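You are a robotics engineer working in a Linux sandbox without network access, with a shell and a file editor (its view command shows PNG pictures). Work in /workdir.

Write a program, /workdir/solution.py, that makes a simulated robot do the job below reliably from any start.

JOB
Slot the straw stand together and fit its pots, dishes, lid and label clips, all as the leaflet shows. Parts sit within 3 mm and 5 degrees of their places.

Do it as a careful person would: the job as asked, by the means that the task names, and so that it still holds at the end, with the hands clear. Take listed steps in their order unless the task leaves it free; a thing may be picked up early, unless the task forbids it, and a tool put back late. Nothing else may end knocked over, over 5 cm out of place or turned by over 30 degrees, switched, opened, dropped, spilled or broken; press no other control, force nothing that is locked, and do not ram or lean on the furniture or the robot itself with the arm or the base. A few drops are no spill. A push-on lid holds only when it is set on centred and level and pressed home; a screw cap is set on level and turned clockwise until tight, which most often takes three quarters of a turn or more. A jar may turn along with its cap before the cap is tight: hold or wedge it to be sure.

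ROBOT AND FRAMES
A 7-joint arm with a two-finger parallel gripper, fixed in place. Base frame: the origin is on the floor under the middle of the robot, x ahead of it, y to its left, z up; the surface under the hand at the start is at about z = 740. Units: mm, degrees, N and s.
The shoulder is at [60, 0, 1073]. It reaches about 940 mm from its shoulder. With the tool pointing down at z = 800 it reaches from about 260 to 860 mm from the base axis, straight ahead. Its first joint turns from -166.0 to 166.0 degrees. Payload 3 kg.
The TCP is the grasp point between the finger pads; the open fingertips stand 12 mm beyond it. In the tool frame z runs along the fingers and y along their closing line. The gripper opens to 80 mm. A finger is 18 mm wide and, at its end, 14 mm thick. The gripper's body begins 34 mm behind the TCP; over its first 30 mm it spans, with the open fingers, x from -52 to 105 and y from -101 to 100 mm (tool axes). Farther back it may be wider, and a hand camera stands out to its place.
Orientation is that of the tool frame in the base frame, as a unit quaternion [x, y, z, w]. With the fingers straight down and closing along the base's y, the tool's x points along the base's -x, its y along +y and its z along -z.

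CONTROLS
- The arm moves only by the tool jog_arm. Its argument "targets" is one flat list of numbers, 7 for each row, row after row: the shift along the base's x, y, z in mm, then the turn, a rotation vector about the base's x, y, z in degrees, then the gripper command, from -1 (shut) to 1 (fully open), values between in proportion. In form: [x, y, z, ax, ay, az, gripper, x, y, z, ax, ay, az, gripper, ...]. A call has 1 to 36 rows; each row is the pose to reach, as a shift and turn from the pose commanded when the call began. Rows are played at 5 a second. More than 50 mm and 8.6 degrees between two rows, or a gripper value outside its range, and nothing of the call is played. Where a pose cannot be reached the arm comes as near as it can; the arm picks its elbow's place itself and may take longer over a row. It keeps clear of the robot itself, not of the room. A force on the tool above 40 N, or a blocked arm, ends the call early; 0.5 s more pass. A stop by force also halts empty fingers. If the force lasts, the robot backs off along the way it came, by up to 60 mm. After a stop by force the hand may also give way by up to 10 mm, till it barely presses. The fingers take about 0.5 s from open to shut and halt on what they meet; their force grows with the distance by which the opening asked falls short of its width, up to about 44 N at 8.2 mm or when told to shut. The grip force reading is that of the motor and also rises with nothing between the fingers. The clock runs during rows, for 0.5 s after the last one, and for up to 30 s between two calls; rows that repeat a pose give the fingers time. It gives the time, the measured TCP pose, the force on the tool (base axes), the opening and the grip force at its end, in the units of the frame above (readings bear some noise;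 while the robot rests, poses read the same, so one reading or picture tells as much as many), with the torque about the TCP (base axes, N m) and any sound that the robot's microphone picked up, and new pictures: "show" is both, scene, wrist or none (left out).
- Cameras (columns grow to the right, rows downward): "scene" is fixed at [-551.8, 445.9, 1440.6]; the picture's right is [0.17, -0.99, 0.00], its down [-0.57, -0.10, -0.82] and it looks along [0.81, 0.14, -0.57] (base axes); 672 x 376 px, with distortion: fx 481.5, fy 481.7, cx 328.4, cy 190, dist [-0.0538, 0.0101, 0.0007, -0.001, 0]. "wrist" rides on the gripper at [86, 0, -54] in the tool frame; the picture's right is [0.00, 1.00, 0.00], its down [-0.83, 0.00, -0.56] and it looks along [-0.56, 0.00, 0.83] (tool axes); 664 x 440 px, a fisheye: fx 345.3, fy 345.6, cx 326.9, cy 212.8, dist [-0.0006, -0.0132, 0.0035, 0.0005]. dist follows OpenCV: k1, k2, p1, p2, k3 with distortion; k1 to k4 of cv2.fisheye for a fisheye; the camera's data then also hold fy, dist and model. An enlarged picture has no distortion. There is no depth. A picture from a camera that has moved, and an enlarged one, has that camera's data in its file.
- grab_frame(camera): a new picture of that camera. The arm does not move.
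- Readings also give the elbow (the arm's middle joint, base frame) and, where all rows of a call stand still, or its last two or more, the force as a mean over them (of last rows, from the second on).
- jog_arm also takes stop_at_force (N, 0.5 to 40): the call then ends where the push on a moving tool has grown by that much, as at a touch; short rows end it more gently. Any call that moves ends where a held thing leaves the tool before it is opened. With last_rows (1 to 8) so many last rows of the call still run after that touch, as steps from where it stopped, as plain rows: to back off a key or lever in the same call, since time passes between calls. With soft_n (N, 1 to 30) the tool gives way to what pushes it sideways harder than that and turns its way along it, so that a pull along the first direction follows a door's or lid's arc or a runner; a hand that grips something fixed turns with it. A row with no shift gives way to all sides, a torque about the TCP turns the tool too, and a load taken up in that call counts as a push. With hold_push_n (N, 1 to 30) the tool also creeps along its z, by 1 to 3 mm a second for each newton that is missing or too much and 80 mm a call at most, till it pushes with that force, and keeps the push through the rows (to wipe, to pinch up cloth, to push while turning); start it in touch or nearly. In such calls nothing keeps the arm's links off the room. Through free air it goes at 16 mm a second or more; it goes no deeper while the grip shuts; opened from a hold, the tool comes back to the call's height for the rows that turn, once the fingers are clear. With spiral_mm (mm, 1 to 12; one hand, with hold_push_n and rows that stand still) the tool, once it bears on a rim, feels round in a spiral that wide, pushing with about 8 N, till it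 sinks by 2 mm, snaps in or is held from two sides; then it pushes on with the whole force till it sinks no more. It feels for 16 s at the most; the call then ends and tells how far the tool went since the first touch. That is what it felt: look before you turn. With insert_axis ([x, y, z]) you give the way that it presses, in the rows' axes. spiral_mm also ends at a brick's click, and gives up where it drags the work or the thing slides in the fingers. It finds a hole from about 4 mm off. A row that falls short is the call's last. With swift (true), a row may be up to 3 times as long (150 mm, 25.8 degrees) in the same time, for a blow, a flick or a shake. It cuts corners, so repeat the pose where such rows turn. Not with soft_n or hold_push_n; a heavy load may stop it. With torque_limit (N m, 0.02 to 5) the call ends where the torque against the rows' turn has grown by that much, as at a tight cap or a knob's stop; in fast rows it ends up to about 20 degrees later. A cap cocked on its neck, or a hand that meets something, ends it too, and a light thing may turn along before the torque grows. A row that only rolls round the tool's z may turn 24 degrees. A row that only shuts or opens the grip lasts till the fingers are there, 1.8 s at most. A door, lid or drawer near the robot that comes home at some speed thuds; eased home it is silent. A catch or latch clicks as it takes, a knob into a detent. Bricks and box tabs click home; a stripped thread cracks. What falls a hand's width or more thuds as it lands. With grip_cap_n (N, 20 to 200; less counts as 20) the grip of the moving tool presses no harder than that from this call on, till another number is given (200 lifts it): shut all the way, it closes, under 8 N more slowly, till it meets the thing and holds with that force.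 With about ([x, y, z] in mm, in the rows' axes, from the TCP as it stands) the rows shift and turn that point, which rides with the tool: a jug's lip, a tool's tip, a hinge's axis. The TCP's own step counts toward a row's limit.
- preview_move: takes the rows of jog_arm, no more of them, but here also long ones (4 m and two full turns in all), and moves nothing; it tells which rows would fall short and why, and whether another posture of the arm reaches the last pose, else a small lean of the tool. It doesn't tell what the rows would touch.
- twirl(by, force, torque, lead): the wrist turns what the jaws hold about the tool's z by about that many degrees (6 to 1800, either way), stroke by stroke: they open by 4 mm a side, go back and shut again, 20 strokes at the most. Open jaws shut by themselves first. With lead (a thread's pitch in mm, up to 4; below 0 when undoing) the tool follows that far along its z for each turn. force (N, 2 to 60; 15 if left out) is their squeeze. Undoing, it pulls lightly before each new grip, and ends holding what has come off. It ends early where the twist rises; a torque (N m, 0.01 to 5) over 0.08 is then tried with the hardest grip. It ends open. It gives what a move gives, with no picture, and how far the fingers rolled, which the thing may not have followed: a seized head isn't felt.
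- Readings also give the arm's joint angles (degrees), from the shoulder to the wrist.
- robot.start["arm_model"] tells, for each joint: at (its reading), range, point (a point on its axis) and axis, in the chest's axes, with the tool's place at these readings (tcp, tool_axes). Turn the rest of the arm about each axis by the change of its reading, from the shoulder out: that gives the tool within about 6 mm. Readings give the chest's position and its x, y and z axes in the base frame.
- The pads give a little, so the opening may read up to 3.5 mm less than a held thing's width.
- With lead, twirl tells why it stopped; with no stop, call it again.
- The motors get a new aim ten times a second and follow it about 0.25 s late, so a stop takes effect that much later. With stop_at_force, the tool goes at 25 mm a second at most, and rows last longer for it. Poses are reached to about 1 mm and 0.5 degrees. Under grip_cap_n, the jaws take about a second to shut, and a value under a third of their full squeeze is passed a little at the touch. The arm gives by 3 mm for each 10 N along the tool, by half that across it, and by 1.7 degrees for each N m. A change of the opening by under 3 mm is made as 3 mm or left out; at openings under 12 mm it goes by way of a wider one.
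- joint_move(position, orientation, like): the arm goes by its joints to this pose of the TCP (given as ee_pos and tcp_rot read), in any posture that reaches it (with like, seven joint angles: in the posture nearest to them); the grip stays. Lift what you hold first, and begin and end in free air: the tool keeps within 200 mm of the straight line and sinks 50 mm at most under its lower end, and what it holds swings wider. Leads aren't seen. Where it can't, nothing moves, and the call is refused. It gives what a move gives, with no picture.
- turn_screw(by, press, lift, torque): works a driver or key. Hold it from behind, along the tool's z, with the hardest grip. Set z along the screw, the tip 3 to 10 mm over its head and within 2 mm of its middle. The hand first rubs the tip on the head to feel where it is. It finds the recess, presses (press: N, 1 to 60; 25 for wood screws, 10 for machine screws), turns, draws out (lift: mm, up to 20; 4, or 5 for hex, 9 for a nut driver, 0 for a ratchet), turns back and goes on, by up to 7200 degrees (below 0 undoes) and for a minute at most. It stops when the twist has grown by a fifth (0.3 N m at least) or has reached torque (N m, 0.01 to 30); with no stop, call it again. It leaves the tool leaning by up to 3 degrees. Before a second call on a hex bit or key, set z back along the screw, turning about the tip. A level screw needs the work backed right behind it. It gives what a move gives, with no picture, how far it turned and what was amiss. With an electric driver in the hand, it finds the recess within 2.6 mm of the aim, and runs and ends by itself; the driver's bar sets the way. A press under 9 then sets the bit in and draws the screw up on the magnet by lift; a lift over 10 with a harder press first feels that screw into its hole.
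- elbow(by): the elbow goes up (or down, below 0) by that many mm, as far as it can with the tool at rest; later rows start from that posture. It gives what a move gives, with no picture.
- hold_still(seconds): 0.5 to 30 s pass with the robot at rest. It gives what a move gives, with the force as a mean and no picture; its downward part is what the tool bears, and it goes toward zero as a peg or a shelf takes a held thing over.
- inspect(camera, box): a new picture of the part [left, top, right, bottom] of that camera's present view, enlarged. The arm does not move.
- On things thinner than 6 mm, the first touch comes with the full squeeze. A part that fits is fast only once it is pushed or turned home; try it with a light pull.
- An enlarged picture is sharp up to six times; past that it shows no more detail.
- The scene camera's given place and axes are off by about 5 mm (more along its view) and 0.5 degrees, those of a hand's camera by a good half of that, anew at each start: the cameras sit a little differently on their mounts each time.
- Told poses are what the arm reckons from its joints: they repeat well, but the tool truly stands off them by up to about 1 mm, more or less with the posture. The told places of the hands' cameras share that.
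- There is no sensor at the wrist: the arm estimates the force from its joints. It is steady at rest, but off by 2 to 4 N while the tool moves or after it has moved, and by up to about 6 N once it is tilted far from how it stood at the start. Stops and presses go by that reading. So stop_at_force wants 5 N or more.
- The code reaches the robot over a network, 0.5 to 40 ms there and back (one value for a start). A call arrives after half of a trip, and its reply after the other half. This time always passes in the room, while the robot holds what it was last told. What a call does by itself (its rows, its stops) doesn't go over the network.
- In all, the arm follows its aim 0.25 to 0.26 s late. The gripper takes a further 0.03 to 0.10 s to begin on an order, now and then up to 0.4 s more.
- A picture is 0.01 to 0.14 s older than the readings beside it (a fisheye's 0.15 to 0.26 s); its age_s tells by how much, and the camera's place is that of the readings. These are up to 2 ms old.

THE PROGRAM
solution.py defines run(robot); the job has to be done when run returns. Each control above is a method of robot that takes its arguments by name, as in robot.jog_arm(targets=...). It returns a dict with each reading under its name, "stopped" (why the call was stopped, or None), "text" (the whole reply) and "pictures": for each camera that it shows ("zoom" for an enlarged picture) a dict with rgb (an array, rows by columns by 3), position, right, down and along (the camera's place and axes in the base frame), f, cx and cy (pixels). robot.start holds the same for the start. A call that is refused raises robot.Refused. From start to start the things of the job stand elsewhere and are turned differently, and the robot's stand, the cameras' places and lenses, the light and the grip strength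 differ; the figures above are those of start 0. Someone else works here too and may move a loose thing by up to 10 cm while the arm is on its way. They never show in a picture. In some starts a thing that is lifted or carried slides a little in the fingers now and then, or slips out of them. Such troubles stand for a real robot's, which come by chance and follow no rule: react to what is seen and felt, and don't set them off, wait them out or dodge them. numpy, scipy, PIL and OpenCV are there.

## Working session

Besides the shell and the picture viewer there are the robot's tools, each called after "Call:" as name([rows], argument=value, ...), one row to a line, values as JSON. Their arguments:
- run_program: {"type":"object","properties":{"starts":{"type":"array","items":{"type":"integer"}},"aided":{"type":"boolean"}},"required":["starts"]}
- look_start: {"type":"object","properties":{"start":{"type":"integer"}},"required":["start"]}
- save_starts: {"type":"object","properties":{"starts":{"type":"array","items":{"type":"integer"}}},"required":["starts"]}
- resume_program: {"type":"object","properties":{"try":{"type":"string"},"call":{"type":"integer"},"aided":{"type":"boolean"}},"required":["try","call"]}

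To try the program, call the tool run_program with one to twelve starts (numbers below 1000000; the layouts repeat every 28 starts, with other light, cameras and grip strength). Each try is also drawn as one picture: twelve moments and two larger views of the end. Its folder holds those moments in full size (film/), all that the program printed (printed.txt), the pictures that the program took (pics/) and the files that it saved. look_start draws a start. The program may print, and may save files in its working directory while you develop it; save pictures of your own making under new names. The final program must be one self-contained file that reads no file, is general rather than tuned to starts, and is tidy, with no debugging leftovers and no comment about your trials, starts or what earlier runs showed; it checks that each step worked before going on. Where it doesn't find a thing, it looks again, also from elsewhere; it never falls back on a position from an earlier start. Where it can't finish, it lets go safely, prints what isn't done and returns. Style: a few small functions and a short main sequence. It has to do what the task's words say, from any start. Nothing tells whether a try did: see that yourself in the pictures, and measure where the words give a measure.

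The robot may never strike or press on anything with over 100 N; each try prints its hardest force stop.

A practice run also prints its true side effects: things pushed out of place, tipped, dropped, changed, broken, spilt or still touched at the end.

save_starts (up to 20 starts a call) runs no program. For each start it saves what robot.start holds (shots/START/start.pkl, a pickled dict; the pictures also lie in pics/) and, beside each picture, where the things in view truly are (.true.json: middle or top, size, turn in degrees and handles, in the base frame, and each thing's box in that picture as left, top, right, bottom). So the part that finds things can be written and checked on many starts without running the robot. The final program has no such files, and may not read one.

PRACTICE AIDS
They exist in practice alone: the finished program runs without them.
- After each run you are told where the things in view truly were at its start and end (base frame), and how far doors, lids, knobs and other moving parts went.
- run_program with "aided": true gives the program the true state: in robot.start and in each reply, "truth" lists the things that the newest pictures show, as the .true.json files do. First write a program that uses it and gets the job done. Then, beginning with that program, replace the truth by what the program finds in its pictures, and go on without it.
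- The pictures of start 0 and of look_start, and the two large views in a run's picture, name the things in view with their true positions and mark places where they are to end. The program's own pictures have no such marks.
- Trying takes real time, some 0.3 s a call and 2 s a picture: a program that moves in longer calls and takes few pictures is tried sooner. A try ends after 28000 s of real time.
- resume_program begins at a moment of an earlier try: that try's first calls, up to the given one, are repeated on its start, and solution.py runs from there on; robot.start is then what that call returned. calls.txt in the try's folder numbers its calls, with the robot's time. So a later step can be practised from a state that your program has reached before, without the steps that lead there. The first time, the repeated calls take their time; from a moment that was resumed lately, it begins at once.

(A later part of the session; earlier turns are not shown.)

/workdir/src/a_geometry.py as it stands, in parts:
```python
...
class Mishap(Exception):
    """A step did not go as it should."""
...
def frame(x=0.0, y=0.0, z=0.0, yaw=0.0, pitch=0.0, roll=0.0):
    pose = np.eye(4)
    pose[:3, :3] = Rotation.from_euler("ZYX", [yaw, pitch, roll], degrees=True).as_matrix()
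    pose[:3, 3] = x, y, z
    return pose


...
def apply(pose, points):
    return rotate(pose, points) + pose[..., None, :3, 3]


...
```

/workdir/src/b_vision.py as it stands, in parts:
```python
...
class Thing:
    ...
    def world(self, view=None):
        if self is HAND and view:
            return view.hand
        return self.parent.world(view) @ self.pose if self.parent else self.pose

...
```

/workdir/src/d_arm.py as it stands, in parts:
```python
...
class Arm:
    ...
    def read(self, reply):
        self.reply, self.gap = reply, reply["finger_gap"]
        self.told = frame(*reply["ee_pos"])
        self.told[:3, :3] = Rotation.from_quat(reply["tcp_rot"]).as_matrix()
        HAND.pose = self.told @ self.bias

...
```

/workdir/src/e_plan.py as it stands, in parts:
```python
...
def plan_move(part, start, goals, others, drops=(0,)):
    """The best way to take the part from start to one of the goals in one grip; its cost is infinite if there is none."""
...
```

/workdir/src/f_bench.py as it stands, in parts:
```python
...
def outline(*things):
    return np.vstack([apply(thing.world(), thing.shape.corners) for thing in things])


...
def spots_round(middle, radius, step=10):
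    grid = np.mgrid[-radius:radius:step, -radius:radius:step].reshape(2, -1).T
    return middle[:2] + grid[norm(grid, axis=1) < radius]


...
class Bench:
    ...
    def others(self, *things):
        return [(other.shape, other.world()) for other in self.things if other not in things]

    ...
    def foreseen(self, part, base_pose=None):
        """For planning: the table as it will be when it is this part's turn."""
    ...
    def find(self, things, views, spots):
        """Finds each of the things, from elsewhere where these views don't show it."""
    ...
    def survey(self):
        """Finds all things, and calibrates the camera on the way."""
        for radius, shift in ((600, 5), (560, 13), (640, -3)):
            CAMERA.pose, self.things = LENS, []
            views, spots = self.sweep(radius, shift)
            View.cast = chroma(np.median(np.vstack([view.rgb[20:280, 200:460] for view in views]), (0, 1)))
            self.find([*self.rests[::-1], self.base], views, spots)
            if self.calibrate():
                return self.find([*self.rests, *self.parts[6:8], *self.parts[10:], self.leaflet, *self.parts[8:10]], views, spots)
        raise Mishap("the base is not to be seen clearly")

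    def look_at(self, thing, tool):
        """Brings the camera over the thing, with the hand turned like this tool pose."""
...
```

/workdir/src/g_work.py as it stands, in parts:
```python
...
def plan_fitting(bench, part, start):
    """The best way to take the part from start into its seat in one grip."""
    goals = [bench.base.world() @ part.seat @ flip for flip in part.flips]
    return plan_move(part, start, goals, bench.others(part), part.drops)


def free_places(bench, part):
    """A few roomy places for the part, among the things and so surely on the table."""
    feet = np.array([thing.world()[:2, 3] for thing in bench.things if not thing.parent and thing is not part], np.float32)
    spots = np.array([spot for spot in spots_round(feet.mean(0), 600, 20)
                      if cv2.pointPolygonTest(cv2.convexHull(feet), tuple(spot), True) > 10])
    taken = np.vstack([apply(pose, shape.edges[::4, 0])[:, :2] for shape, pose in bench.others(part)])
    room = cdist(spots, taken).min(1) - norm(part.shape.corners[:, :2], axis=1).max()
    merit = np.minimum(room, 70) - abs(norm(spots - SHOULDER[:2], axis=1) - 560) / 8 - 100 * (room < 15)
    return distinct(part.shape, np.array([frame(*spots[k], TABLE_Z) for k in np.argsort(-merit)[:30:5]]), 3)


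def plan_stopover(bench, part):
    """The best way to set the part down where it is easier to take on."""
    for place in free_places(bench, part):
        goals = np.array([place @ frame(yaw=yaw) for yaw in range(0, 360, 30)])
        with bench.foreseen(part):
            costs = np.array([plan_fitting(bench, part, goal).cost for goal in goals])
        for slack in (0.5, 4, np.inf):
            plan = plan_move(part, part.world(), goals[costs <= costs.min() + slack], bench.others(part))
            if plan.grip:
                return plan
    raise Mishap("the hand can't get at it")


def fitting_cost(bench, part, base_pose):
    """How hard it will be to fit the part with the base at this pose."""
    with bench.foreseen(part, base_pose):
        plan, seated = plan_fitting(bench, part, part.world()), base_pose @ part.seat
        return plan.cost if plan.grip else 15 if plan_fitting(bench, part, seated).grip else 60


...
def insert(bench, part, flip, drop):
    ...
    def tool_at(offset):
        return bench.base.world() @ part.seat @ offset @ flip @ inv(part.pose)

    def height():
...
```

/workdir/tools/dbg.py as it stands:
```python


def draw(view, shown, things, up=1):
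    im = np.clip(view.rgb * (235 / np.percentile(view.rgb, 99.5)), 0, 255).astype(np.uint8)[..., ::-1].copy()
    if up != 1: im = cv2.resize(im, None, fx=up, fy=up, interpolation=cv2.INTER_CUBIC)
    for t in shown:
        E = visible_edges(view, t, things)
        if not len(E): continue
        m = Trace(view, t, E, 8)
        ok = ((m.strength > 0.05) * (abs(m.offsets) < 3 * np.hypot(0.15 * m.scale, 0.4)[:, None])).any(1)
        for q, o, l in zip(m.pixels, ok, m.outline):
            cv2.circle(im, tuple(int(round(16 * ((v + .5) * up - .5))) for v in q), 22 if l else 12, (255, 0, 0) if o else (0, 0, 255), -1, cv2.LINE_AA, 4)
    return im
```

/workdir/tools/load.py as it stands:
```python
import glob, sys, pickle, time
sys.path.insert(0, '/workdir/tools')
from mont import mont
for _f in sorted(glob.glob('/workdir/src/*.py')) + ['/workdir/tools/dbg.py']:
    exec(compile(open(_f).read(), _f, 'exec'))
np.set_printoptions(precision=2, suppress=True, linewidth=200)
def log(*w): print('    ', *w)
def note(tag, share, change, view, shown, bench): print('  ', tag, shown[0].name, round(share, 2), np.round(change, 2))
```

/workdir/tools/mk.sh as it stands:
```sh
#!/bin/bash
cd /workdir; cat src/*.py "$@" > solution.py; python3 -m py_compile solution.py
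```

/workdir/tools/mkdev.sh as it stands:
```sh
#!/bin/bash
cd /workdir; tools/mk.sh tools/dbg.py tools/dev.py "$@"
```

```bash
cd /workdir; python3 - <<'E'
s=open('src/g_work.py').read()
old=s[s.index("def free_places("):s.index("def plan_stopover(")]
s=s.replace(old,'''def free_places(bench, part):
    """A few roomy places for the part, on the stretch of table where the things first stood."""
    spots = np.array([spot for spot in spots_round(SHOULDER, 800, 20) if cv2.pointPolygonTest(bench.area, tuple(spot), True) > 25])
    taken = np.vstack([apply(pose, shape.edges[::4, 0])[:, :2] for shape, pose in bench.others(part)])
    room = cdist(spots, taken).min(1) - norm(part.shape.corners[:, :2], axis=1).max()
    merit = np.minimum(room, 80) - abs(norm(spots - SHOULDER[:2], axis=1) - 580) / 6 - 100 * (room < 15)
    places = []
    while len(places) < 3:
        places.append(frame(*spots[merit.argmax()], TABLE_Z))
        merit -= 200 * (norm(spots - places[-1][:2, 3], axis=1) < 80)
    return places


''')
old=s[s.index("def plan_stopover("):s.index("def fitting_cost(")]
s=s.replace(old,'''def plan_stopover(bench, part):
    """The best way to set the part down where it is easier to take on."""
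    best = NO_PLAN
    for place in free_places(bench, part):
        goals = np.array([place @ frame(yaw=yaw) for yaw in range(0, 360, 30)])
        with bench.foreseen(part):
            onward = np.array([min(plan_fitting(bench, part, goal).cost, 100) for goal in goals])
        for most in onward.min() + 0.5, onward.min() + 4, 100:
            plan = plan_move(part, part.world(), goals[onward <= most], bench.others(part))
            best = min(best, plan._replace(cost=plan.cost + most), key=lambda plan: plan.cost)
        if best.cost < 100:
            break
    if not best.grip:
        raise Mishap("the hand can't get at it")
    return best


''')
open('src/g_work.py','w').write(s)
s=open('src/f_bench.py').read()
s=s.replace('''                return self.find([*self.rests, *self.parts[6:8], *self.parts[10:], self.leaflet, *self.parts[8:10]], views, spots)
''','''                self.find([*self.rests, *self.parts[6:8], *self.parts[10:], self.leaflet, *self.parts[8:10]], views, spots)
                self.area = cv2.convexHull(outline(self.base, *self.rests, *self.parts)[:, :2].astype(np.float32))
                return
''')
open('src/f_bench.py','w').write(s)
s=open('tools/t11.py').read()
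s=s.replace("    return b\n","    b.area=cv2.convexHull(outline(*[t for t in b.things if t.world()[1,3]!=-600])[:, :2].astype(np.float32))\n    return b\n")
open('tools/t11.py','w').write(s)
E
export OMP_NUM_THREADS=1; (timeout 570 python3 tools/t11.py 1 7 10 > /tmp/a.txt 2>&1 &  timeout 570 python3 tools/t11.py 15 17 19 > /tmp/b.txt 2>&1; wait); cat /tmp/a.txt /tmp/b.txt
```

```text
1 None 8s
   stopover dish 8.2 w 40 lean 10.0 [581.  63.] 11s
7 None 6s
   EARLY dish 23.9 w 3 lean -40.0 [796.  39.] 9s
10 None 7s
   stopover dish 7.6 w 40 lean -10.0 [500.  53.] 10s
   stopover lid 7.4 w 17.4 lean -5.0 [500.  53.] 8s
15 None 15s
   stopover dish 7.2 w 36 lean 0.0 [555.  26.] 11s
   stopover dish 14.3 w 3 lean -20.0 [796.  39.] 6s
17 None 6s
   stopover dish 9.2 w 3 lean -10.0 [520. -23.] 8s
19 None 5s
   stopover dish 14.6 w 3 lean 15.0 [506.  72.] 8s
```

```bash
cd /workdir; tools/mkdev.sh
```

```text
(no output)
```

Call:
run_program(starts=[28,30,32,33,34,63,36,39,40,41], aided=true)

```text
start 28: the program ran to its end; ended at 229 s after 114 calls; force stops 0; side effects: none; picture: runs/016_start28/film.png
truly, at the start (base frame, mm): stand base middle [457.0, 560.0, 749.0], turned -155.0 degrees; cross panel middle [189.0, 699.0, 798.0], turned -66.0 degrees; low slotted board middle [532.0, 290.0, 766.0], turned -46.0 degrees; cross panel middle [211.0, 651.0, 798.0], turned -66.0 degrees; medium slotted board middle [570.0, 326.0, 781.0], turned -46.0 degrees; cross panel middle [232.0, 604.0, 798.0], turned -66.0 degrees; tall slotted board middle [607.0, 362.0, 808.0], turned -46.0 degrees; green straw pot middle [180.0, 395.0, 790.0], turned -9.0 degrees; sugar dish middle [361.0, 210.0, 763.0], turned 155.0 degrees; green label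 clip middle [-18.0, 641.0, 757.0], turned 144.0 degrees; yellow straw pot middle [108.0, 760.0, 790.0], turned 125.0 degrees; sugar dish middle [270.0, 455.0, 763.0], turned -32.0 degrees; yellow label clip middle [34.0, 680.0, 757.0], turned -126.0 degrees; dish lid middle [299.0, 288.0, 754.0], turned -68.0 degrees; panel rest middle [211.0, 651.0, 751.0], turned 24.0 degrees
truly, at the end (base frame, mm): stand base middle [457.0, 560.0, 749.0], turned -155.0 degrees; cross panel middle [419.0, 575.0, 762.0], turned 119.0 degrees; low slotted board middle [532.0, 290.0, 766.0], turned -46.0 degrees; cross panel middle [211.0, 652.0, 798.0], turned -66.0 degrees; medium slotted board middle [570.0, 326.0, 781.0], turned -46.0 degrees; cross panel middle [232.0, 604.0, 798.0], turned -66.0 degrees; tall slotted board middle [607.0, 362.0, 808.0], turned -46.0 degrees; green straw pot middle [180.0, 395.0, 790.0], turned -9.0 degrees; sugar dish middle [361.0, 210.0, 763.0], turned 155.0 degrees; green label clip middle [-18.0, 641.0, 757.0], turned 144.0 degrees; yellow straw pot middle [108.0, 760.0, 790.0], turned 125.0 degrees; sugar dish middle [270.0, 455.0, 763.0], turned -32.0 degrees; yellow label clip middle [34.0, 680.0, 757.0], turned -126.0 degrees; dish lid middle [299.0, 288.0, 754.0], turned -68.0 degrees; board rest middle [570.0, 326.0, 751.0], turned -46.0 degrees; panel rest middle [211.0, 652.0, 751.0], turned 24.0 degrees

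start 30: the program ran to its end; ended at 694 s after 379 calls; force stops 0; side effects: none; picture: runs/016_start30/film.png
truly, at the start (base frame, mm): stand base middle [435.0, 364.0, 749.0], turned -49.0 degrees; cross panel middle [311.0, 667.0, 798.0], turned -40.0 degrees; low slotted board middle [649.0, 154.0, 766.0], turned -47.0 degrees; cross panel middle [351.0, 634.0, 798.0], turned -40.0 degrees; medium slotted board middle [687.0, 190.0, 781.0], turned -47.0 degrees; cross panel middle [391.0, 600.0, 798.0], turned -40.0 degrees; tall slotted board middle [725.0, 225.0, 808.0], turned -47.0 degrees; green straw pot middle [306.0, 298.0, 790.0], turned 153.0 degrees; sugar dish middle [682.0, 471.0, 763.0], turned -63.0 degrees; green label clip middle [507.0, 533.0, 757.0], turned -7.0 degrees; yellow straw pot middle [242.0, 505.0, 790.0], turned 179.0 degrees; sugar dish middle [637.0, 45.0, 763.0], turned 66.0 degrees; yellow label clip middle [169.0, 782.0, 757.0], turned 68.0 degrees; dish lid middle [565.0, 139.0, 754.0], turned 151.0 degrees; panel rest middle [351.0, 634.0, 751.0], turned 50.0 degrees; leaflet middle [454.0, 821.0, 873.0], turned -41.0 degrees
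truly, at the end (base frame, mm): stand base middle [431.0, 361.0, 749.0], turned -49.0 degrees; cross panel middle [431.0, 362.0, 798.0], turned 131.0 degrees; low slotted board middle [472.0, 397.0, 776.0], turned -49.0 degrees; cross panel middle [487.0, 299.0, 798.0], turned 131.0 degrees; medium slotted board middle [437.0, 367.0, 791.0], turned -49.0 degrees; cross panel middle [376.0, 425.0, 798.0], turned 131.0 degrees; tall slotted board middle [391.0, 326.0, 818.0], turned 131.0 degrees; green straw pot middle [443.0, 315.0, 808.0], turned -49.0 degrees; sugar dish middle [428.0, 415.0, 781.0], turned 132.0 degrees; green label clip middle [419.0, 295.0, 883.0], turned 131.0 degrees; yellow straw pot middle [387.0, 379.0, 808.0], turned -49.0 degrees; yellow label clip middle [363.0, 358.0, 883.0], turned 131.0 degrees; dish lid middle [481.0, 350.0, 811.0], turned -48.0 degrees; panel rest middle [351.0, 634.0, 751.0], turned 50.0 degrees

start 32: the program ran to its end; ended at 595 s after 334 calls; force stops 0; side effects: none; picture: runs/016_start32/film.png
truly, at the start (base frame, mm): stand base middle [534.0, 453.0, 749.0], turned -92.0 degrees; cross panel middle [292.0, 646.0, 798.0], turned -43.0 degrees; low slotted board middle [719.0, 241.0, 766.0], turned -61.0 degrees; cross panel middle [330.0, 610.0, 798.0], turned -43.0 degrees; medium slotted board middle [765.0, 266.0, 781.0], turned -61.0 degrees; cross panel middle [368.0, 575.0, 798.0], turned -43.0 degrees; tall slotted board middle [810.0, 291.0, 808.0], turned -61.0 degrees; green straw pot middle [187.0, 666.0, 790.0], turned -28.0 degrees; sugar dish middle [477.0, 240.0, 763.0], turned -174.0 degrees; green label clip middle [282.0, 497.0, 757.0], turned -63.0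 degrees; yellow straw pot middle [380.0, 342.0, 790.0], turned -142.0 degrees; sugar dish middle [674.0, 80.0, 763.0], turned 37.0 degrees; yellow label clip middle [291.0, 384.0, 757.0], turned -72.0 degrees; dish lid middle [616.0, 177.0, 754.0], turned -9.0 degrees
truly, at the end (base frame, mm): stand base middle [531.0, 454.0, 749.0], turned -92.0 degrees; cross panel middle [531.0, 454.0, 798.0], turned -92.0 degrees; low slotted board middle [477.0, 457.0, 776.0], turned -92.0 degrees; cross panel middle [534.0, 538.0, 798.0], turned -92.0 degrees; medium slotted board middle [523.0, 455.0, 791.0], turned -92.0 degrees; cross panel middle [528.0, 370.0, 798.0], turned -92.0 degrees; tall slotted board middle [585.0, 452.0, 818.0], turned 88.0 degrees; green straw pot middle [555.0, 495.0, 808.0], turned -92.0 degrees; sugar dish middle [498.0, 414.0, 781.0], turned 88.0 degrees; green label clip middle [586.0, 495.0, 883.0], turned -92.0 degrees; yellow straw pot middle [552.0, 412.0, 808.0], turned -92.0 degrees; sugar dish middle [502.0, 498.0, 781.0], turned 88.0 degrees; yellow label clip middle [583.0, 411.0, 883.0], turned -92.0 degrees; dish lid middle [502.0, 498.0, 811.0], turned -91.0 degrees; board rest middle [765.0, 266.0, 751.0], turned -62.0 degrees; panel rest middle [330.0, 610.0, 751.0], turned 47.0 degrees

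start 33: the program ran to its end; ended at 667 s after 370 calls; force stops 0; side effects: none; picture: runs/016_start33/film.png
truly, at the start (base frame, mm): stand base middle [411.0, 448.0, 749.0], turned -47.0 degrees; cross panel middle [190.0, 624.0, 798.0], turned -43.0 degrees; low slotted board middle [585.0, 194.0, 766.0], turned -20.0 degrees; cross panel middle [228.0, 589.0, 798.0], turned -43.0 degrees; medium slotted board middle [603.0, 243.0, 781.0], turned -20.0 degrees; cross panel middle [266.0, 554.0, 798.0], turned -43.0 degrees; tall slotted board middle [621.0, 292.0, 808.0], turned -20.0 degrees; green straw pot middle [-24.0, 576.0, 790.0], turned 111.0 degrees; sugar dish middle [417.0, 125.0, 763.0], turned 101.0 degrees; green label clip middle [196.0, 448.0, 757.0], turned 175.0 degrees; yellow straw pot middle [131.0, 508.0, 790.0], turned 108.0 degrees; sugar dish middle [498.0, 54.0, 763.0], turned 61.0 degrees; yellow label clip middle [13.0, 665.0, 757.0], turned -87.0 degrees; dish lid middle [255.0, 386.0, 754.0], turned 91.0 degrees; panel rest middle [228.0, 589.0, 751.0], turned 47.0 degrees
truly, at the end (base frame, mm): stand base middle [410.0, 447.0, 749.0], turned -47.0 degrees; cross panel middle [410.0, 447.0, 798.0], turned -47.0 degrees; low slotted board middle [371.0, 410.0, 776.0], turned -47.0 degrees; cross panel middle [353.0, 508.0, 798.0], turned -47.0 degrees; medium slotted board middle [405.0, 442.0, 791.0], turned -47.0 degrees; cross panel middle [468.0, 386.0, 798.0], turned -47.0 degrees; tall slotted board middle [450.0, 484.0, 818.0], turned 133.0 degrees; green straw pot middle [398.0, 493.0, 808.0], turned 133.0 degrees; sugar dish middle [417.0, 395.0, 781.0], turned -47.0 degrees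; green label clip middle [421.0, 515.0, 883.0], turned 133.0 degrees; yellow straw pot middle [457.0, 432.0, 808.0], turned 133.0 degrees; sugar dish middle [360.0, 457.0, 781.0], turned 133.0 degrees; yellow label clip middle [480.0, 452.0, 883.0], turned 133.0 degrees; dish lid middle [360.0, 457.0, 811.0], turned 133.0 degrees; board rest middle [603.0, 243.0, 751.0], turned -21.0 degrees; leaflet middle [430.0, 815.0, 873.0], turned -26.0 degrees

start 34: the program ran to its end; ended at 606 s after 355 calls; force stops 0; side effects: none; picture: runs/016_start34/film.png
truly, at the start (base frame, mm): stand base middle [552.0, 358.0, 749.0], turned 140.0 degrees; cross panel middle [416.0, 633.0, 798.0], turned -58.0 degrees; low slotted board middle [757.0, 211.0, 766.0], turned -29.0 degrees; cross panel middle [444.0, 589.0, 798.0], turned -58.0 degrees; medium slotted board middle [783.0, 256.0, 781.0], turned -29.0 degrees; cross panel middle [471.0, 545.0, 798.0], turned -58.0 degrees; tall slotted board middle [809.0, 301.0, 808.0], turned -29.0 degrees; green straw pot middle [178.0, 623.0, 790.0], turned -160.0 degrees; sugar dish middle [431.0, 267.0, 763.0], turned 54.0 degrees; green label clip middle [250.0, 724.0, 757.0], turned -146.0 degrees; yellow straw pot middle [305.0, 466.0, 790.0], turned -101.0 degrees; sugar dish middle [697.0, 114.0, 763.0], turned -149.0 degrees; yellow label clip middle [321.0, 763.0, 757.0], turned -91.0 degrees; dish lid middle [362.0, 340.0, 754.0], turned -131.0 degrees
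truly, at the end (base frame, mm): stand base middle [549.0, 355.0, 749.0], turned 139.0 degrees; cross panel middle [549.0, 355.0, 798.0], turned -41.0 degrees; low slotted board middle [514.0, 314.0, 776.0], turned -41.0 degrees; cross panel middle [485.0, 410.0, 798.0], turned -41.0 degrees; medium slotted board middle [544.0, 349.0, 791.0], turned -41.0 degrees; cross panel middle [613.0, 301.0, 798.0], turned -41.0 degrees; tall slotted board middle [584.0, 396.0, 818.0], turned -41.0 degrees; green straw pot middle [532.0, 399.0, 808.0], turned 139.0 degrees; sugar dish middle [560.0, 305.0, 781.0], turned 140.0 degrees; green label clip middle [552.0, 423.0, 883.0], turned 140.0 degrees; yellow straw pot middle [596.0, 346.0, 808.0], turned 140.0 degrees; sugar dish middle [497.0, 361.0, 781.0], turned -41.0 degrees; yellow label clip middle [616.0, 368.0, 883.0], turned 139.0 degrees; dish lid middle [497.0, 360.0, 811.0], turned -40.0 degrees; board rest middle [783.0, 256.0, 751.0], turned -30.0 degrees; panel rest middle [443.0, 589.0, 751.0], turned 31.0 degrees

start 63: the program ran to its end; ended at 639 s after 360 calls; force stops 0; side effects: none; picture: runs/016_start63/film.png
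truly, at the start (base frame, mm): stand base middle [597.0, 344.0, 749.0], turned 139.0 degrees; cross panel middle [389.0, 538.0, 798.0], turned -42.0 degrees; low slotted board middle [744.0, 97.0, 766.0], turned -52.0 degrees; cross panel middle [427.0, 503.0, 798.0], turned -42.0 degrees; medium slotted board middle [785.0, 129.0, 781.0], turned -52.0 degrees; cross panel middle [465.0, 468.0, 798.0], turned -42.0 degrees; tall slotted board middle [825.0, 161.0, 808.0], turned -52.0 degrees; green straw pot middle [266.0, 471.0, 790.0], turned -87.0 degrees; sugar dish middle [451.0, 253.0, 763.0], turned -137.0 degrees; green label clip middle [574.0, 568.0, 757.0], turned -29.0 degrees; yellow straw pot middle [453.0, 654.0, 790.0], turned -139.0 degrees; sugar dish middle [845.0, 428.0, 763.0], turned -34.0 degrees; yellow label clip middle [387.0, 352.0, 757.0], turned -11.0 degrees; dish lid middle [568.0, 186.0, 754.0], turned 144.0 degrees; panel rest middle [427.0, 503.0, 751.0], turned 48.0 degrees
truly, at the end (base frame, mm): stand base middle [594.0, 342.0, 749.0], turned 139.0 degrees; cross panel middle [595.0, 342.0, 798.0], turned -41.0 degrees; low slotted board middle [559.0, 301.0, 776.0], turned -41.0 degrees; cross panel middle [531.0, 397.0, 798.0], turned -41.0 degrees; medium slotted board middle [589.0, 336.0, 791.0], turned -41.0 degrees; cross panel middle [658.0, 287.0, 798.0], turned -41.0 degrees; tall slotted board middle [630.0, 383.0, 818.0], turned -41.0 degrees; green straw pot middle [579.0, 387.0, 808.0], turned -41.0 degrees; sugar dish middle [543.0, 347.0, 781.0], turned -41.0 degrees; green label clip middle [599.0, 409.0, 883.0], turned 139.0 degrees; yellow straw pot middle [642.0, 332.0, 808.0], turned 139.0 degrees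; sugar dish middle [607.0, 292.0, 781.0], turned -41.0 degrees; yellow label clip middle [662.0, 354.0, 883.0], turned 139.0 degrees; dish lid middle [543.0, 347.0, 811.0], turned 139.0 degrees; panel rest middle [427.0, 503.0, 751.0], turned 48.0 degrees; board rest middle [784.0, 129.0, 751.0], turned -51.0 degrees

start 36: the program ran to its end; ended at 502 s after 254 calls; force stops 0; side effects: none; picture: runs/016_start36/film.png
truly, at the start (base frame, mm): stand base middle [577.0, 420.0, 749.0], turned 64.0 degrees; cross panel middle [363.0, 695.0, 798.0], turned -45.0 degrees; low slotted board middle [718.0, 182.0, 766.0], turned -22.0 degrees; cross panel middle [400.0, 658.0, 798.0], turned -45.0 degrees; medium slotted board middle [737.0, 230.0, 781.0], turned -22.0 degrees; cross panel middle [436.0, 621.0, 798.0], turned -45.0 degrees; tall slotted board middle [757.0, 278.0, 808.0], turned -22.0 degrees; green straw pot middle [290.0, 445.0, 790.0], turned 157.0 degrees; sugar dish middle [414.0, 307.0, 763.0], turned 139.0 degrees; green label clip middle [329.0, 566.0, 757.0], turned -149.0 degrees; yellow straw pot middle [161.0, 585.0, 790.0], turned -65.0 degrees; sugar dish middle [534.0, 197.0, 763.0], turned 53.0 degrees; yellow label clip middle [230.0, 697.0, 757.0], turned 80.0 degrees; dish lid middle [365.0, 368.0, 754.0], turned -130.0 degrees; panel rest middle [400.0, 658.0, 751.0], turned 45.0 degrees
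truly, at the end (base frame, mm): stand base middle [573.0, 421.0, 749.0], turned 64.0 degrees; cross panel middle [573.0, 422.0, 798.0], turned -116.0 degrees; low slotted board middle [720.0, 181.0, 766.0], turned -22.0 degrees; cross panel middle [610.0, 497.0, 798.0], turned -116.0 degrees; medium slotted board middle [566.0, 425.0, 791.0], turned -116.0 degrees; cross panel middle [535.0, 347.0, 798.0], turned -116.0 degrees; tall slotted board middle [621.0, 398.0, 818.0], turned -117.0 degrees; green straw pot middle [290.0, 445.0, 790.0], turned 157.0 degrees; sugar dish middle [414.0, 307.0, 763.0], turned 139.0 degrees; green label clip middle [329.0, 566.0, 757.0], turned -149.0 degrees; yellow straw pot middle [161.0, 585.0, 790.0], turned -65.0 degrees; sugar dish middle [534.0, 197.0, 763.0], turned 53.0 degrees; yellow label clip middle [230.0, 697.0, 757.0], turned 80.0 degrees; dish lid middle [365.0, 368.0, 754.0], turned -130.0 degrees; board rest middle [737.0, 230.0, 751.0], turned -22.0 degrees

start 39: the program ran to its end; ended at 573 s after 329 calls; force stops 0; side effects: none; picture: runs/016_start39/film.png
truly, at the start (base frame, mm): stand base middle [619.0, 269.0, 749.0], turned 6.0 degrees; cross panel middle [400.0, 450.0, 798.0], turned -35.0 degrees; low slotted board middle [726.0, 16.0, 766.0], turned -51.0 degrees; cross panel middle [442.0, 419.0, 798.0], turned -35.0 degrees; medium slotted board middle [767.0, 49.0, 781.0], turned -51.0 degrees; cross panel middle [485.0, 389.0, 798.0], turned -35.0 degrees; tall slotted board middle [807.0, 82.0, 808.0], turned -51.0 degrees; green straw pot middle [311.0, 269.0, 790.0], turned -24.0 degrees; sugar dish middle [531.0, 21.0, 763.0], turned 169.0 degrees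; green label clip middle [403.0, 566.0, 757.0], turned -128.0 degrees; yellow straw pot middle [235.0, 451.0, 790.0], turned 157.0 degrees; sugar dish middle [658.0, -57.0, 763.0], turned -157.0 degrees; yellow label clip middle [298.0, 687.0, 757.0], turned 133.0 degrees; dish lid middle [414.0, 152.0, 754.0], turned 30.0 degrees; panel rest middle [442.0, 419.0, 751.0], turned 55.0 degrees
truly, at the end (base frame, mm): stand base middle [620.0, 265.0, 749.0], turned 6.0 degrees; cross panel middle [620.0, 265.0, 798.0], turned 6.0 degrees; low slotted board middle [625.0, 212.0, 776.0], turned 6.0 degrees; cross panel middle [536.0, 257.0, 798.0], turned 6.0 degrees; medium slotted board middle [620.0, 258.0, 791.0], turned -174.0 degrees; cross panel middle [703.0, 274.0, 798.0], turned 6.0 degrees; tall slotted board middle [614.0, 319.0, 818.0], turned 6.0 degrees; green straw pot middle [577.0, 284.0, 808.0], turned 6.0 degrees; sugar dish middle [665.0, 239.0, 781.0], turned -174.0 degrees; green label clip middle [573.0, 315.0, 883.0], turned -174.0 degrees; yellow straw pot middle [660.0, 293.0, 808.0], turned -174.0 degrees; sugar dish middle [581.0, 231.0, 781.0], turned 6.0 degrees; yellow label clip middle [658.0, 324.0, 883.0], turned 6.0 degrees; dish lid middle [580.0, 231.0, 811.0], turned -174.0 degrees; panel rest middle [442.0, 419.0, 751.0], turned 55.0 degrees; board rest middle [766.0, 49.0, 751.0], turned -50.0 degrees

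start 40: the program ran to its end; ended at 487 s after 239 calls; force stops 0; side effects: none; picture: runs/016_start40/film.png
truly, at the start (base frame, mm): stand base middle [640.0, 228.0, 749.0], turned 57.0 degrees; cross panel middle [355.0, 395.0, 798.0], turned -43.0 degrees; low slotted board middle [745.0, 0.0, 766.0], turned -71.0 degrees; cross panel middle [393.0, 360.0, 798.0], turned -43.0 degrees; medium slotted board middle [794.0, 17.0, 781.0], turned -71.0 degrees; cross panel middle [431.0, 325.0, 798.0], turned -43.0 degrees; tall slotted board middle [843.0, 34.0, 808.0], turned -71.0 degrees; green straw pot middle [433.0, 178.0, 790.0], turned 168.0 degrees; sugar dish middle [618.0, -57.0, 763.0], turned -51.0 degrees; green label clip middle [471.0, 488.0, 757.0], turned -94.0 degrees; yellow straw pot middle [173.0, 405.0, 790.0], turned 134.0 degrees; sugar dish middle [702.0, -171.0, 763.0], turned 141.0 degrees; yellow label clip middle [616.0, 434.0, 757.0], turned 135.0 degrees; dish lid middle [498.0, 70.0, 754.0], turned -49.0 degrees; panel rest middle [393.0, 360.0, 751.0], turned 47.0 degrees
truly, at the end (base frame, mm): stand base middle [638.0, 229.0, 749.0], turned 58.0 degrees; cross panel middle [638.0, 228.0, 798.0], turned -122.0 degrees; low slotted board middle [745.0, 0.0, 766.0], turned -71.0 degrees; cross panel middle [683.0, 300.0, 798.0], turned -123.0 degrees; medium slotted board middle [794.0, 17.0, 781.0], turned -71.0 degrees; cross panel middle [432.0, 325.0, 798.0], turned -42.0 degrees; tall slotted board middle [843.0, 34.0, 808.0], turned -71.0 degrees; green straw pot middle [433.0, 178.0, 790.0], turned 168.0 degrees; sugar dish middle [618.0, -57.0, 763.0], turned -51.0 degrees; green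 label clip middle [471.0, 488.0, 757.0], turned -94.0 degrees; yellow straw pot middle [173.0, 405.0, 790.0], turned 134.0 degrees; sugar dish middle [702.0, -171.0, 763.0], turned 141.0 degrees; yellow label clip middle [616.0, 434.0, 757.0], turned 135.0 degrees; dish lid middle [498.0, 70.0, 754.0], turned -49.0 degrees; panel rest middle [393.0, 360.0, 751.0], turned 48.0 degrees

start 41: the program ran to its end; ended at 646 s after 343 calls; force stops 0; side effects: none; picture: runs/016_start41/film.png
truly, at the start (base frame, mm): stand base middle [634.0, 315.0, 749.0], turned -151.0 degrees; cross panel middle [377.0, 500.0, 798.0], turned -45.0 degrees; low slotted board middle [717.0, 39.0, 766.0], turned -77.0 degrees; cross panel middle [414.0, 463.0, 798.0], turned -45.0 degrees; medium slotted board middle [768.0, 51.0, 781.0], turned -77.0 degrees; cross panel middle [451.0, 426.0, 798.0], turned -45.0 degrees; tall slotted board middle [819.0, 63.0, 808.0], turned -77.0 degrees; green straw pot middle [409.0, 259.0, 790.0], turned 115.0 degrees; sugar dish middle [496.0, 384.0, 763.0], turned 34.0 degrees; green label clip middle [582.0, 477.0, 757.0], turned -138.0 degrees; yellow straw pot middle [258.0, 436.0, 790.0], turned -120.0 degrees; sugar dish middle [584.0, 104.0, 763.0], turned -121.0 degrees; yellow label clip middle [364.0, 349.0, 757.0], turned -20.0 degrees; dish lid middle [497.0, 178.0, 754.0], turned -58.0 degrees; panel rest middle [414.0, 463.0, 751.0], turned 45.0 degrees
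truly, at the end (base frame, mm): stand base middle [632.0, 320.0, 749.0], turned -151.0 degrees; cross panel middle [632.0, 320.0, 798.0], turned -151.0 degrees; low slotted board middle [605.0, 367.0, 776.0], turned -151.0 degrees; cross panel middle [705.0, 361.0, 798.0], turned -151.0 degrees; medium slotted board middle [628.0, 327.0, 791.0], turned 29.0 degrees; cross panel middle [558.0, 279.0, 798.0], turned -151.0 degrees; tall slotted board middle [658.0, 273.0, 818.0], turned -151.0 degrees; green straw pot middle [680.0, 321.0, 808.0], turned 29.0 degrees; sugar dish middle [580.0, 327.0, 781.0], turned -151.0 degrees; green label clip middle [696.0, 294.0, 883.0], turned 29.0 degrees; yellow straw pot middle [607.0, 279.0, 808.0], turned -150.0 degrees; sugar dish middle [654.0, 368.0, 781.0], turned 29.0 degrees; yellow label clip middle [623.0, 253.0, 883.0], turned 29.0 degrees; dish lid middle [654.0, 368.0, 811.0], turned -151.0 degrees; board rest middle [767.0, 51.0, 751.0], turned -77.0 degrees; panel rest middle [414.0, 463.0, 751.0], turned 45.0 degrees
```

```bash
cd /workdir; tools/lg.sh 016_start28 016_start36 016_start40 | cut -c1-150
```

```text
----- 016_start28
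 == panel plan_next 0.0 8 0.0 [18. 0. 73.] 0 [722. 78. 821. 126. 0. 0.] [677. 53. 821. 61. 0. -0.]
 EVENT call 56 t=130 stopped in row 3: the held thing left the tool; the commanded pose is now the measured one [] [465.4, 540.0, 908.7] gap 0.0
panel: stopped in row 3: the held thing left the tool; the commanded pose is now the measured one
 TRUTH panel off [ -20. -29. -127.] at [419.0, 575.0, 762.0] yaw 119.0 tilt 90 believed 5 pic 16
 search panel [0.05 0.04 0.04 0.04] [746. 55. 807.] 76
 refresh panel 0.36 [-0.17 1.42 -2.08]
 search panel [0.04 0.04 0.03 0.03] [728. 59. 740.] -71
 refreshed panel [0. 0. 0.]
 == panel plan_next 0.0 8 0.0 [18. 0. 73.] 0 [675. 53. 908. 61. -0. -5.] [677. 53. 821. 61. 0. 0.]
 20 measured panel 0.55 [ 0.41 -2.93 0.08 0. 0.01 -1.84] t=174
panel: the fingers missed it
 refresh panel 0.33 [ 0.73 -0.21 -0.49]
 search panel [0.04 0.03 0.03 0.03] [728. 59. 740.] -70
 refreshed panel [0. 0. 0.]
 == panel plan_next 0.0 8 0.0 [18. 0. 73.] 0 [673. 53. 908. 59. -0. -5.] [677. 53. 821. 61. 0. 0.]
 22 measured panel 0.66 [-16.69 2.89 -0.09 -0.01 -0. 5.87] t=187
panel: the fingers missed it
 refresh panel 0.39 [-0.69 -0.56 -0.84]
 search panel [0.04 0.04 0.03 0.03] [727. 59. 740.] -71
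 refreshed panel [ 0. 0. -0.]
 == panel plan_next 0.0 8 0.0 [18. 0. 73.] 0 [667. 54. 908. 64. -0. -5.] [677. 53. 821. 61. -0. 0.]
 24 measured panel 0.56 [ 0.65 0.84 0.05 0. 0. -0.98] t=200
panel: the fingers missed it
 refresh panel 0.34 [ 1.04 -3.36 -0.38]
 search panel [0.04 0.03 0.03 0.03] [727. 59. 740.] -72
 refreshed panel [ 0. 0. -0.]
 == panel plan_next 0.0 8 0.0 [18. 0. 73.] 0 [668. 54. 908. 63. -0. -5.] [677. 53. 821. 61. -0. 0.]
 26 measured panel 0.65 [ 1.63 -5.24 0.01 0. -0.01 2.6 ] t=213
panel: the fingers missed it
 refresh panel 0.38 [ 1.05 -0.13 -0.91]
 search panel [0.04 0.03 0.03 0.03] [676. 60. 740.] -177
 refreshed panel [0. 0. 0.]
 == panel plan_next 0.0 8 0.0 [18. 0. 73.] 0 [666. 54. 908. 66. -0. -5.] [677. 53. 821. 61. -0. 0.]
 28 measured panel 0.47 [ 0.01 6.7 -0.05 -0. 0. -0.98] t=226
panel: it is not where it was
Stopped: the panel could not be placed. Not fitted: panel, panel, panel, tall board, medium board, low board, green pot, yellow pot, dish, dish, lid, 
real 515 s {'jog_arm': 254, 'hold_still': 42, 'grab_frame': 35, 'inspect': 24}
----- 016_start36
 == low board plan_next 2.8 8 0.0 [40. 0. 36.] 0 [714. 14. 784. 144. 0. 0.] [606. 43. 794. 21. -0. 0.]
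 EVENT call 166 t=319 stopped in row 4: the held thing left the tool; the commanded pose is now the measured one [] [753.9, 166.9, 809.1] gap 0.0
low board: stopped in row 4: the held thing left the tool; the commanded pose is now the measured one
 TRUTH low board off [ 4. 0. -25.] at [720.0, 181.0, 766.0] yaw -22.0 tilt 0 believed 0 pic 40
 search low board [0.23 0.23 0.15 0.14] [683. 15. 748.] 104
 == low board plan_next 2.8 8 0.0 [40. 0. 36.] 0 [716. 13. 809. 145. 0. -0.] [606. 43. 794. 21. 0. 0.]
 44 measured low board 0.63 [-0.02 0.45 0.01 -0. -0. 0.06] t=368
low board: the fingers missed it
 == low board plan_next 2.8 8 0.0 [40. 0. 36.] 0 [716. 13. 809. 145. 0. -0.] [607. 43. 794. 21. 0. 0.]
 46 measured low board 0.57 [-1.94 -0.05 0.01 0. -0. 0.08] t=382
low board: the fingers missed it
 == low board plan_next 2.8 8 0.0 [40. 0. 36.] 0 [716. 13. 809. 145. 0. -0.] [606. 43. 794. 21. 0. 0.]
 48 measured low board 0.61 [-0.27 0.78 0.01 -0. -0. -0.06] t=395
low board: the fingers missed it
 == low board plan_next 2.8 8 0.0 [-40. 0. 36.] 0 [651. 17. 809. -39. -0. 0.] [607. 43. 794. 21. 0. 0.]
 50 measured low board 0.54 [ 0.67 -1.03 0. 0. -0. -0.15] t=414
low board: it is not where it was
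 search low board [0.24 0.23 0.16 0.16] [683. 15. 748.] 104
 == low board plan_next 2.8 8 0.0 [-40. 0. 36.] 0 [651. 17. 809. -39. -0. 0.] [607. 43. 794. 21. 0. 0.]
 62 measured low board 0.53 [ 0.59 -0.78 -0. 0. -0. -0.05] t=497
low board: it is not where it was
Stopped: the low board could not be placed. Not fitted: low board, green pot, yellow pot, dish, dish, lid, green clip, yellow clip
real 1079 s {'jog_arm': 672, 'hold_still': 99, 'grab_frame': 59, 'inspect': 54}
----- 016_start40
 == panel plan_next 0.0 8 0.0 [18. 0. 73.] 0 [511. 41. 821. 186. 0. 0.] [567. 15. 821. 133. -0. 0.]
 EVENT call 93 t=192 stopped in row 4: the held thing left the tool; the commanded pose is now the measured one [] [443.3, 337.8, 943.5] gap 0.0
panel: stopped in row 4: the held thing left the tool; the commanded pose is now the measured one
 TRUTH panel off [ 1. -0. -122.] at [432.0, 325.0, 798.0] yaw -42.0 tilt 0 believed 0 pic 25
 search panel [0.12 0.11 0.1 0.1 ] [493. 42. 748.] 17
 refresh panel 0.29 [-1.06 1.65 -0.32]
 search panel [0.04 0.03 0.03 0.03] [500. 41. 740.] -158
 refreshed panel [0. 0. 0.]
 == panel plan_next 0.0 8 0.0 [18. 0. 73.] 0 [511. 41. 943. 186. 0. 0.] [568. 15. 821. 132. -0. -0.]
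 29 measured panel 0.33 [-38.25 -36.97 0.06 0.02 0. -2.71] t=234
panel: it is not where it was
 search panel [0.15 0.11 0.09 0.09] [494. 41. 748.] 21
 refresh panel 0.21 [ 1.55 1.02 -1.88]
 search panel [0.04 0.04 0.04 0.03] [500. 41. 740.] -158
 refreshed panel [0. 0. 0.]
 refresh green pot 0.58 [ 0.17 0.3 -0.32]
 == panel plan_next 0.0 8 0.0 [18. 0. 73.] 0 [511. 41. 943. 186. 0. 0.] [568. 15. 821. 132. 0. -0.]
 34 measured panel 0.39 [-31.14 -32.62 -0.29 0.02 -0.04 -0.78] t=280
panel: it is not where it was
 search panel [0.18 0.16 0.13 0.12] [853. -25. 816.] -59
 refresh panel 0.3 [-0.7 1.65 -0.33]
 search panel [0.04 0.04 0.03 0.03] [481. 41. 740.] 18
 refreshed panel [0. 0. 0.]
 == panel plan_next 0.0 8 0.0 [18. 0. 73.] 0 [511. 41. 943. 186. 0. 0.] [568. 15. 821. 132. 0. -0.]
 46 measured panel 0.32 [-30.36 -32.29 0.19 0.02 0.01 -1.1 ] t=353
panel: it is not where it was
 search panel [0.19 0.16 0.14 0.12] [852. -25. 816.] -56
 refresh panel 0.33 [-0.57 1.34 0.05]
 search panel [0.04 0.04 0.03 0.03] [489. 40. 740.] 14
 refreshed panel [0. 0. 0.]
 == panel plan_next 0.0 8 0.0 [18. 0. 73.] 0 [511. 41. 943. 186. 0. 0.] [568. 15. 821. 132. 0. -0.]
 58 measured panel 0.37 [-42.81 -29.37 0.43 -0.01 0.01 -9.92] t=422
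panel: it is not where it was
 search panel [0.36 0.33 0.31 0.3 ] [789. -25. 816.] 108
panel: the hand can't get at it
Stopped: the panel could not be placed. Not fitted: panel, tall board, medium board, low board, green pot, yellow pot, dish, dish, lid, green clip, ye
real 887 s {'jog_arm': 509, 'hold_still': 100, 'grab_frame': 86, 'inspect': 34}
```

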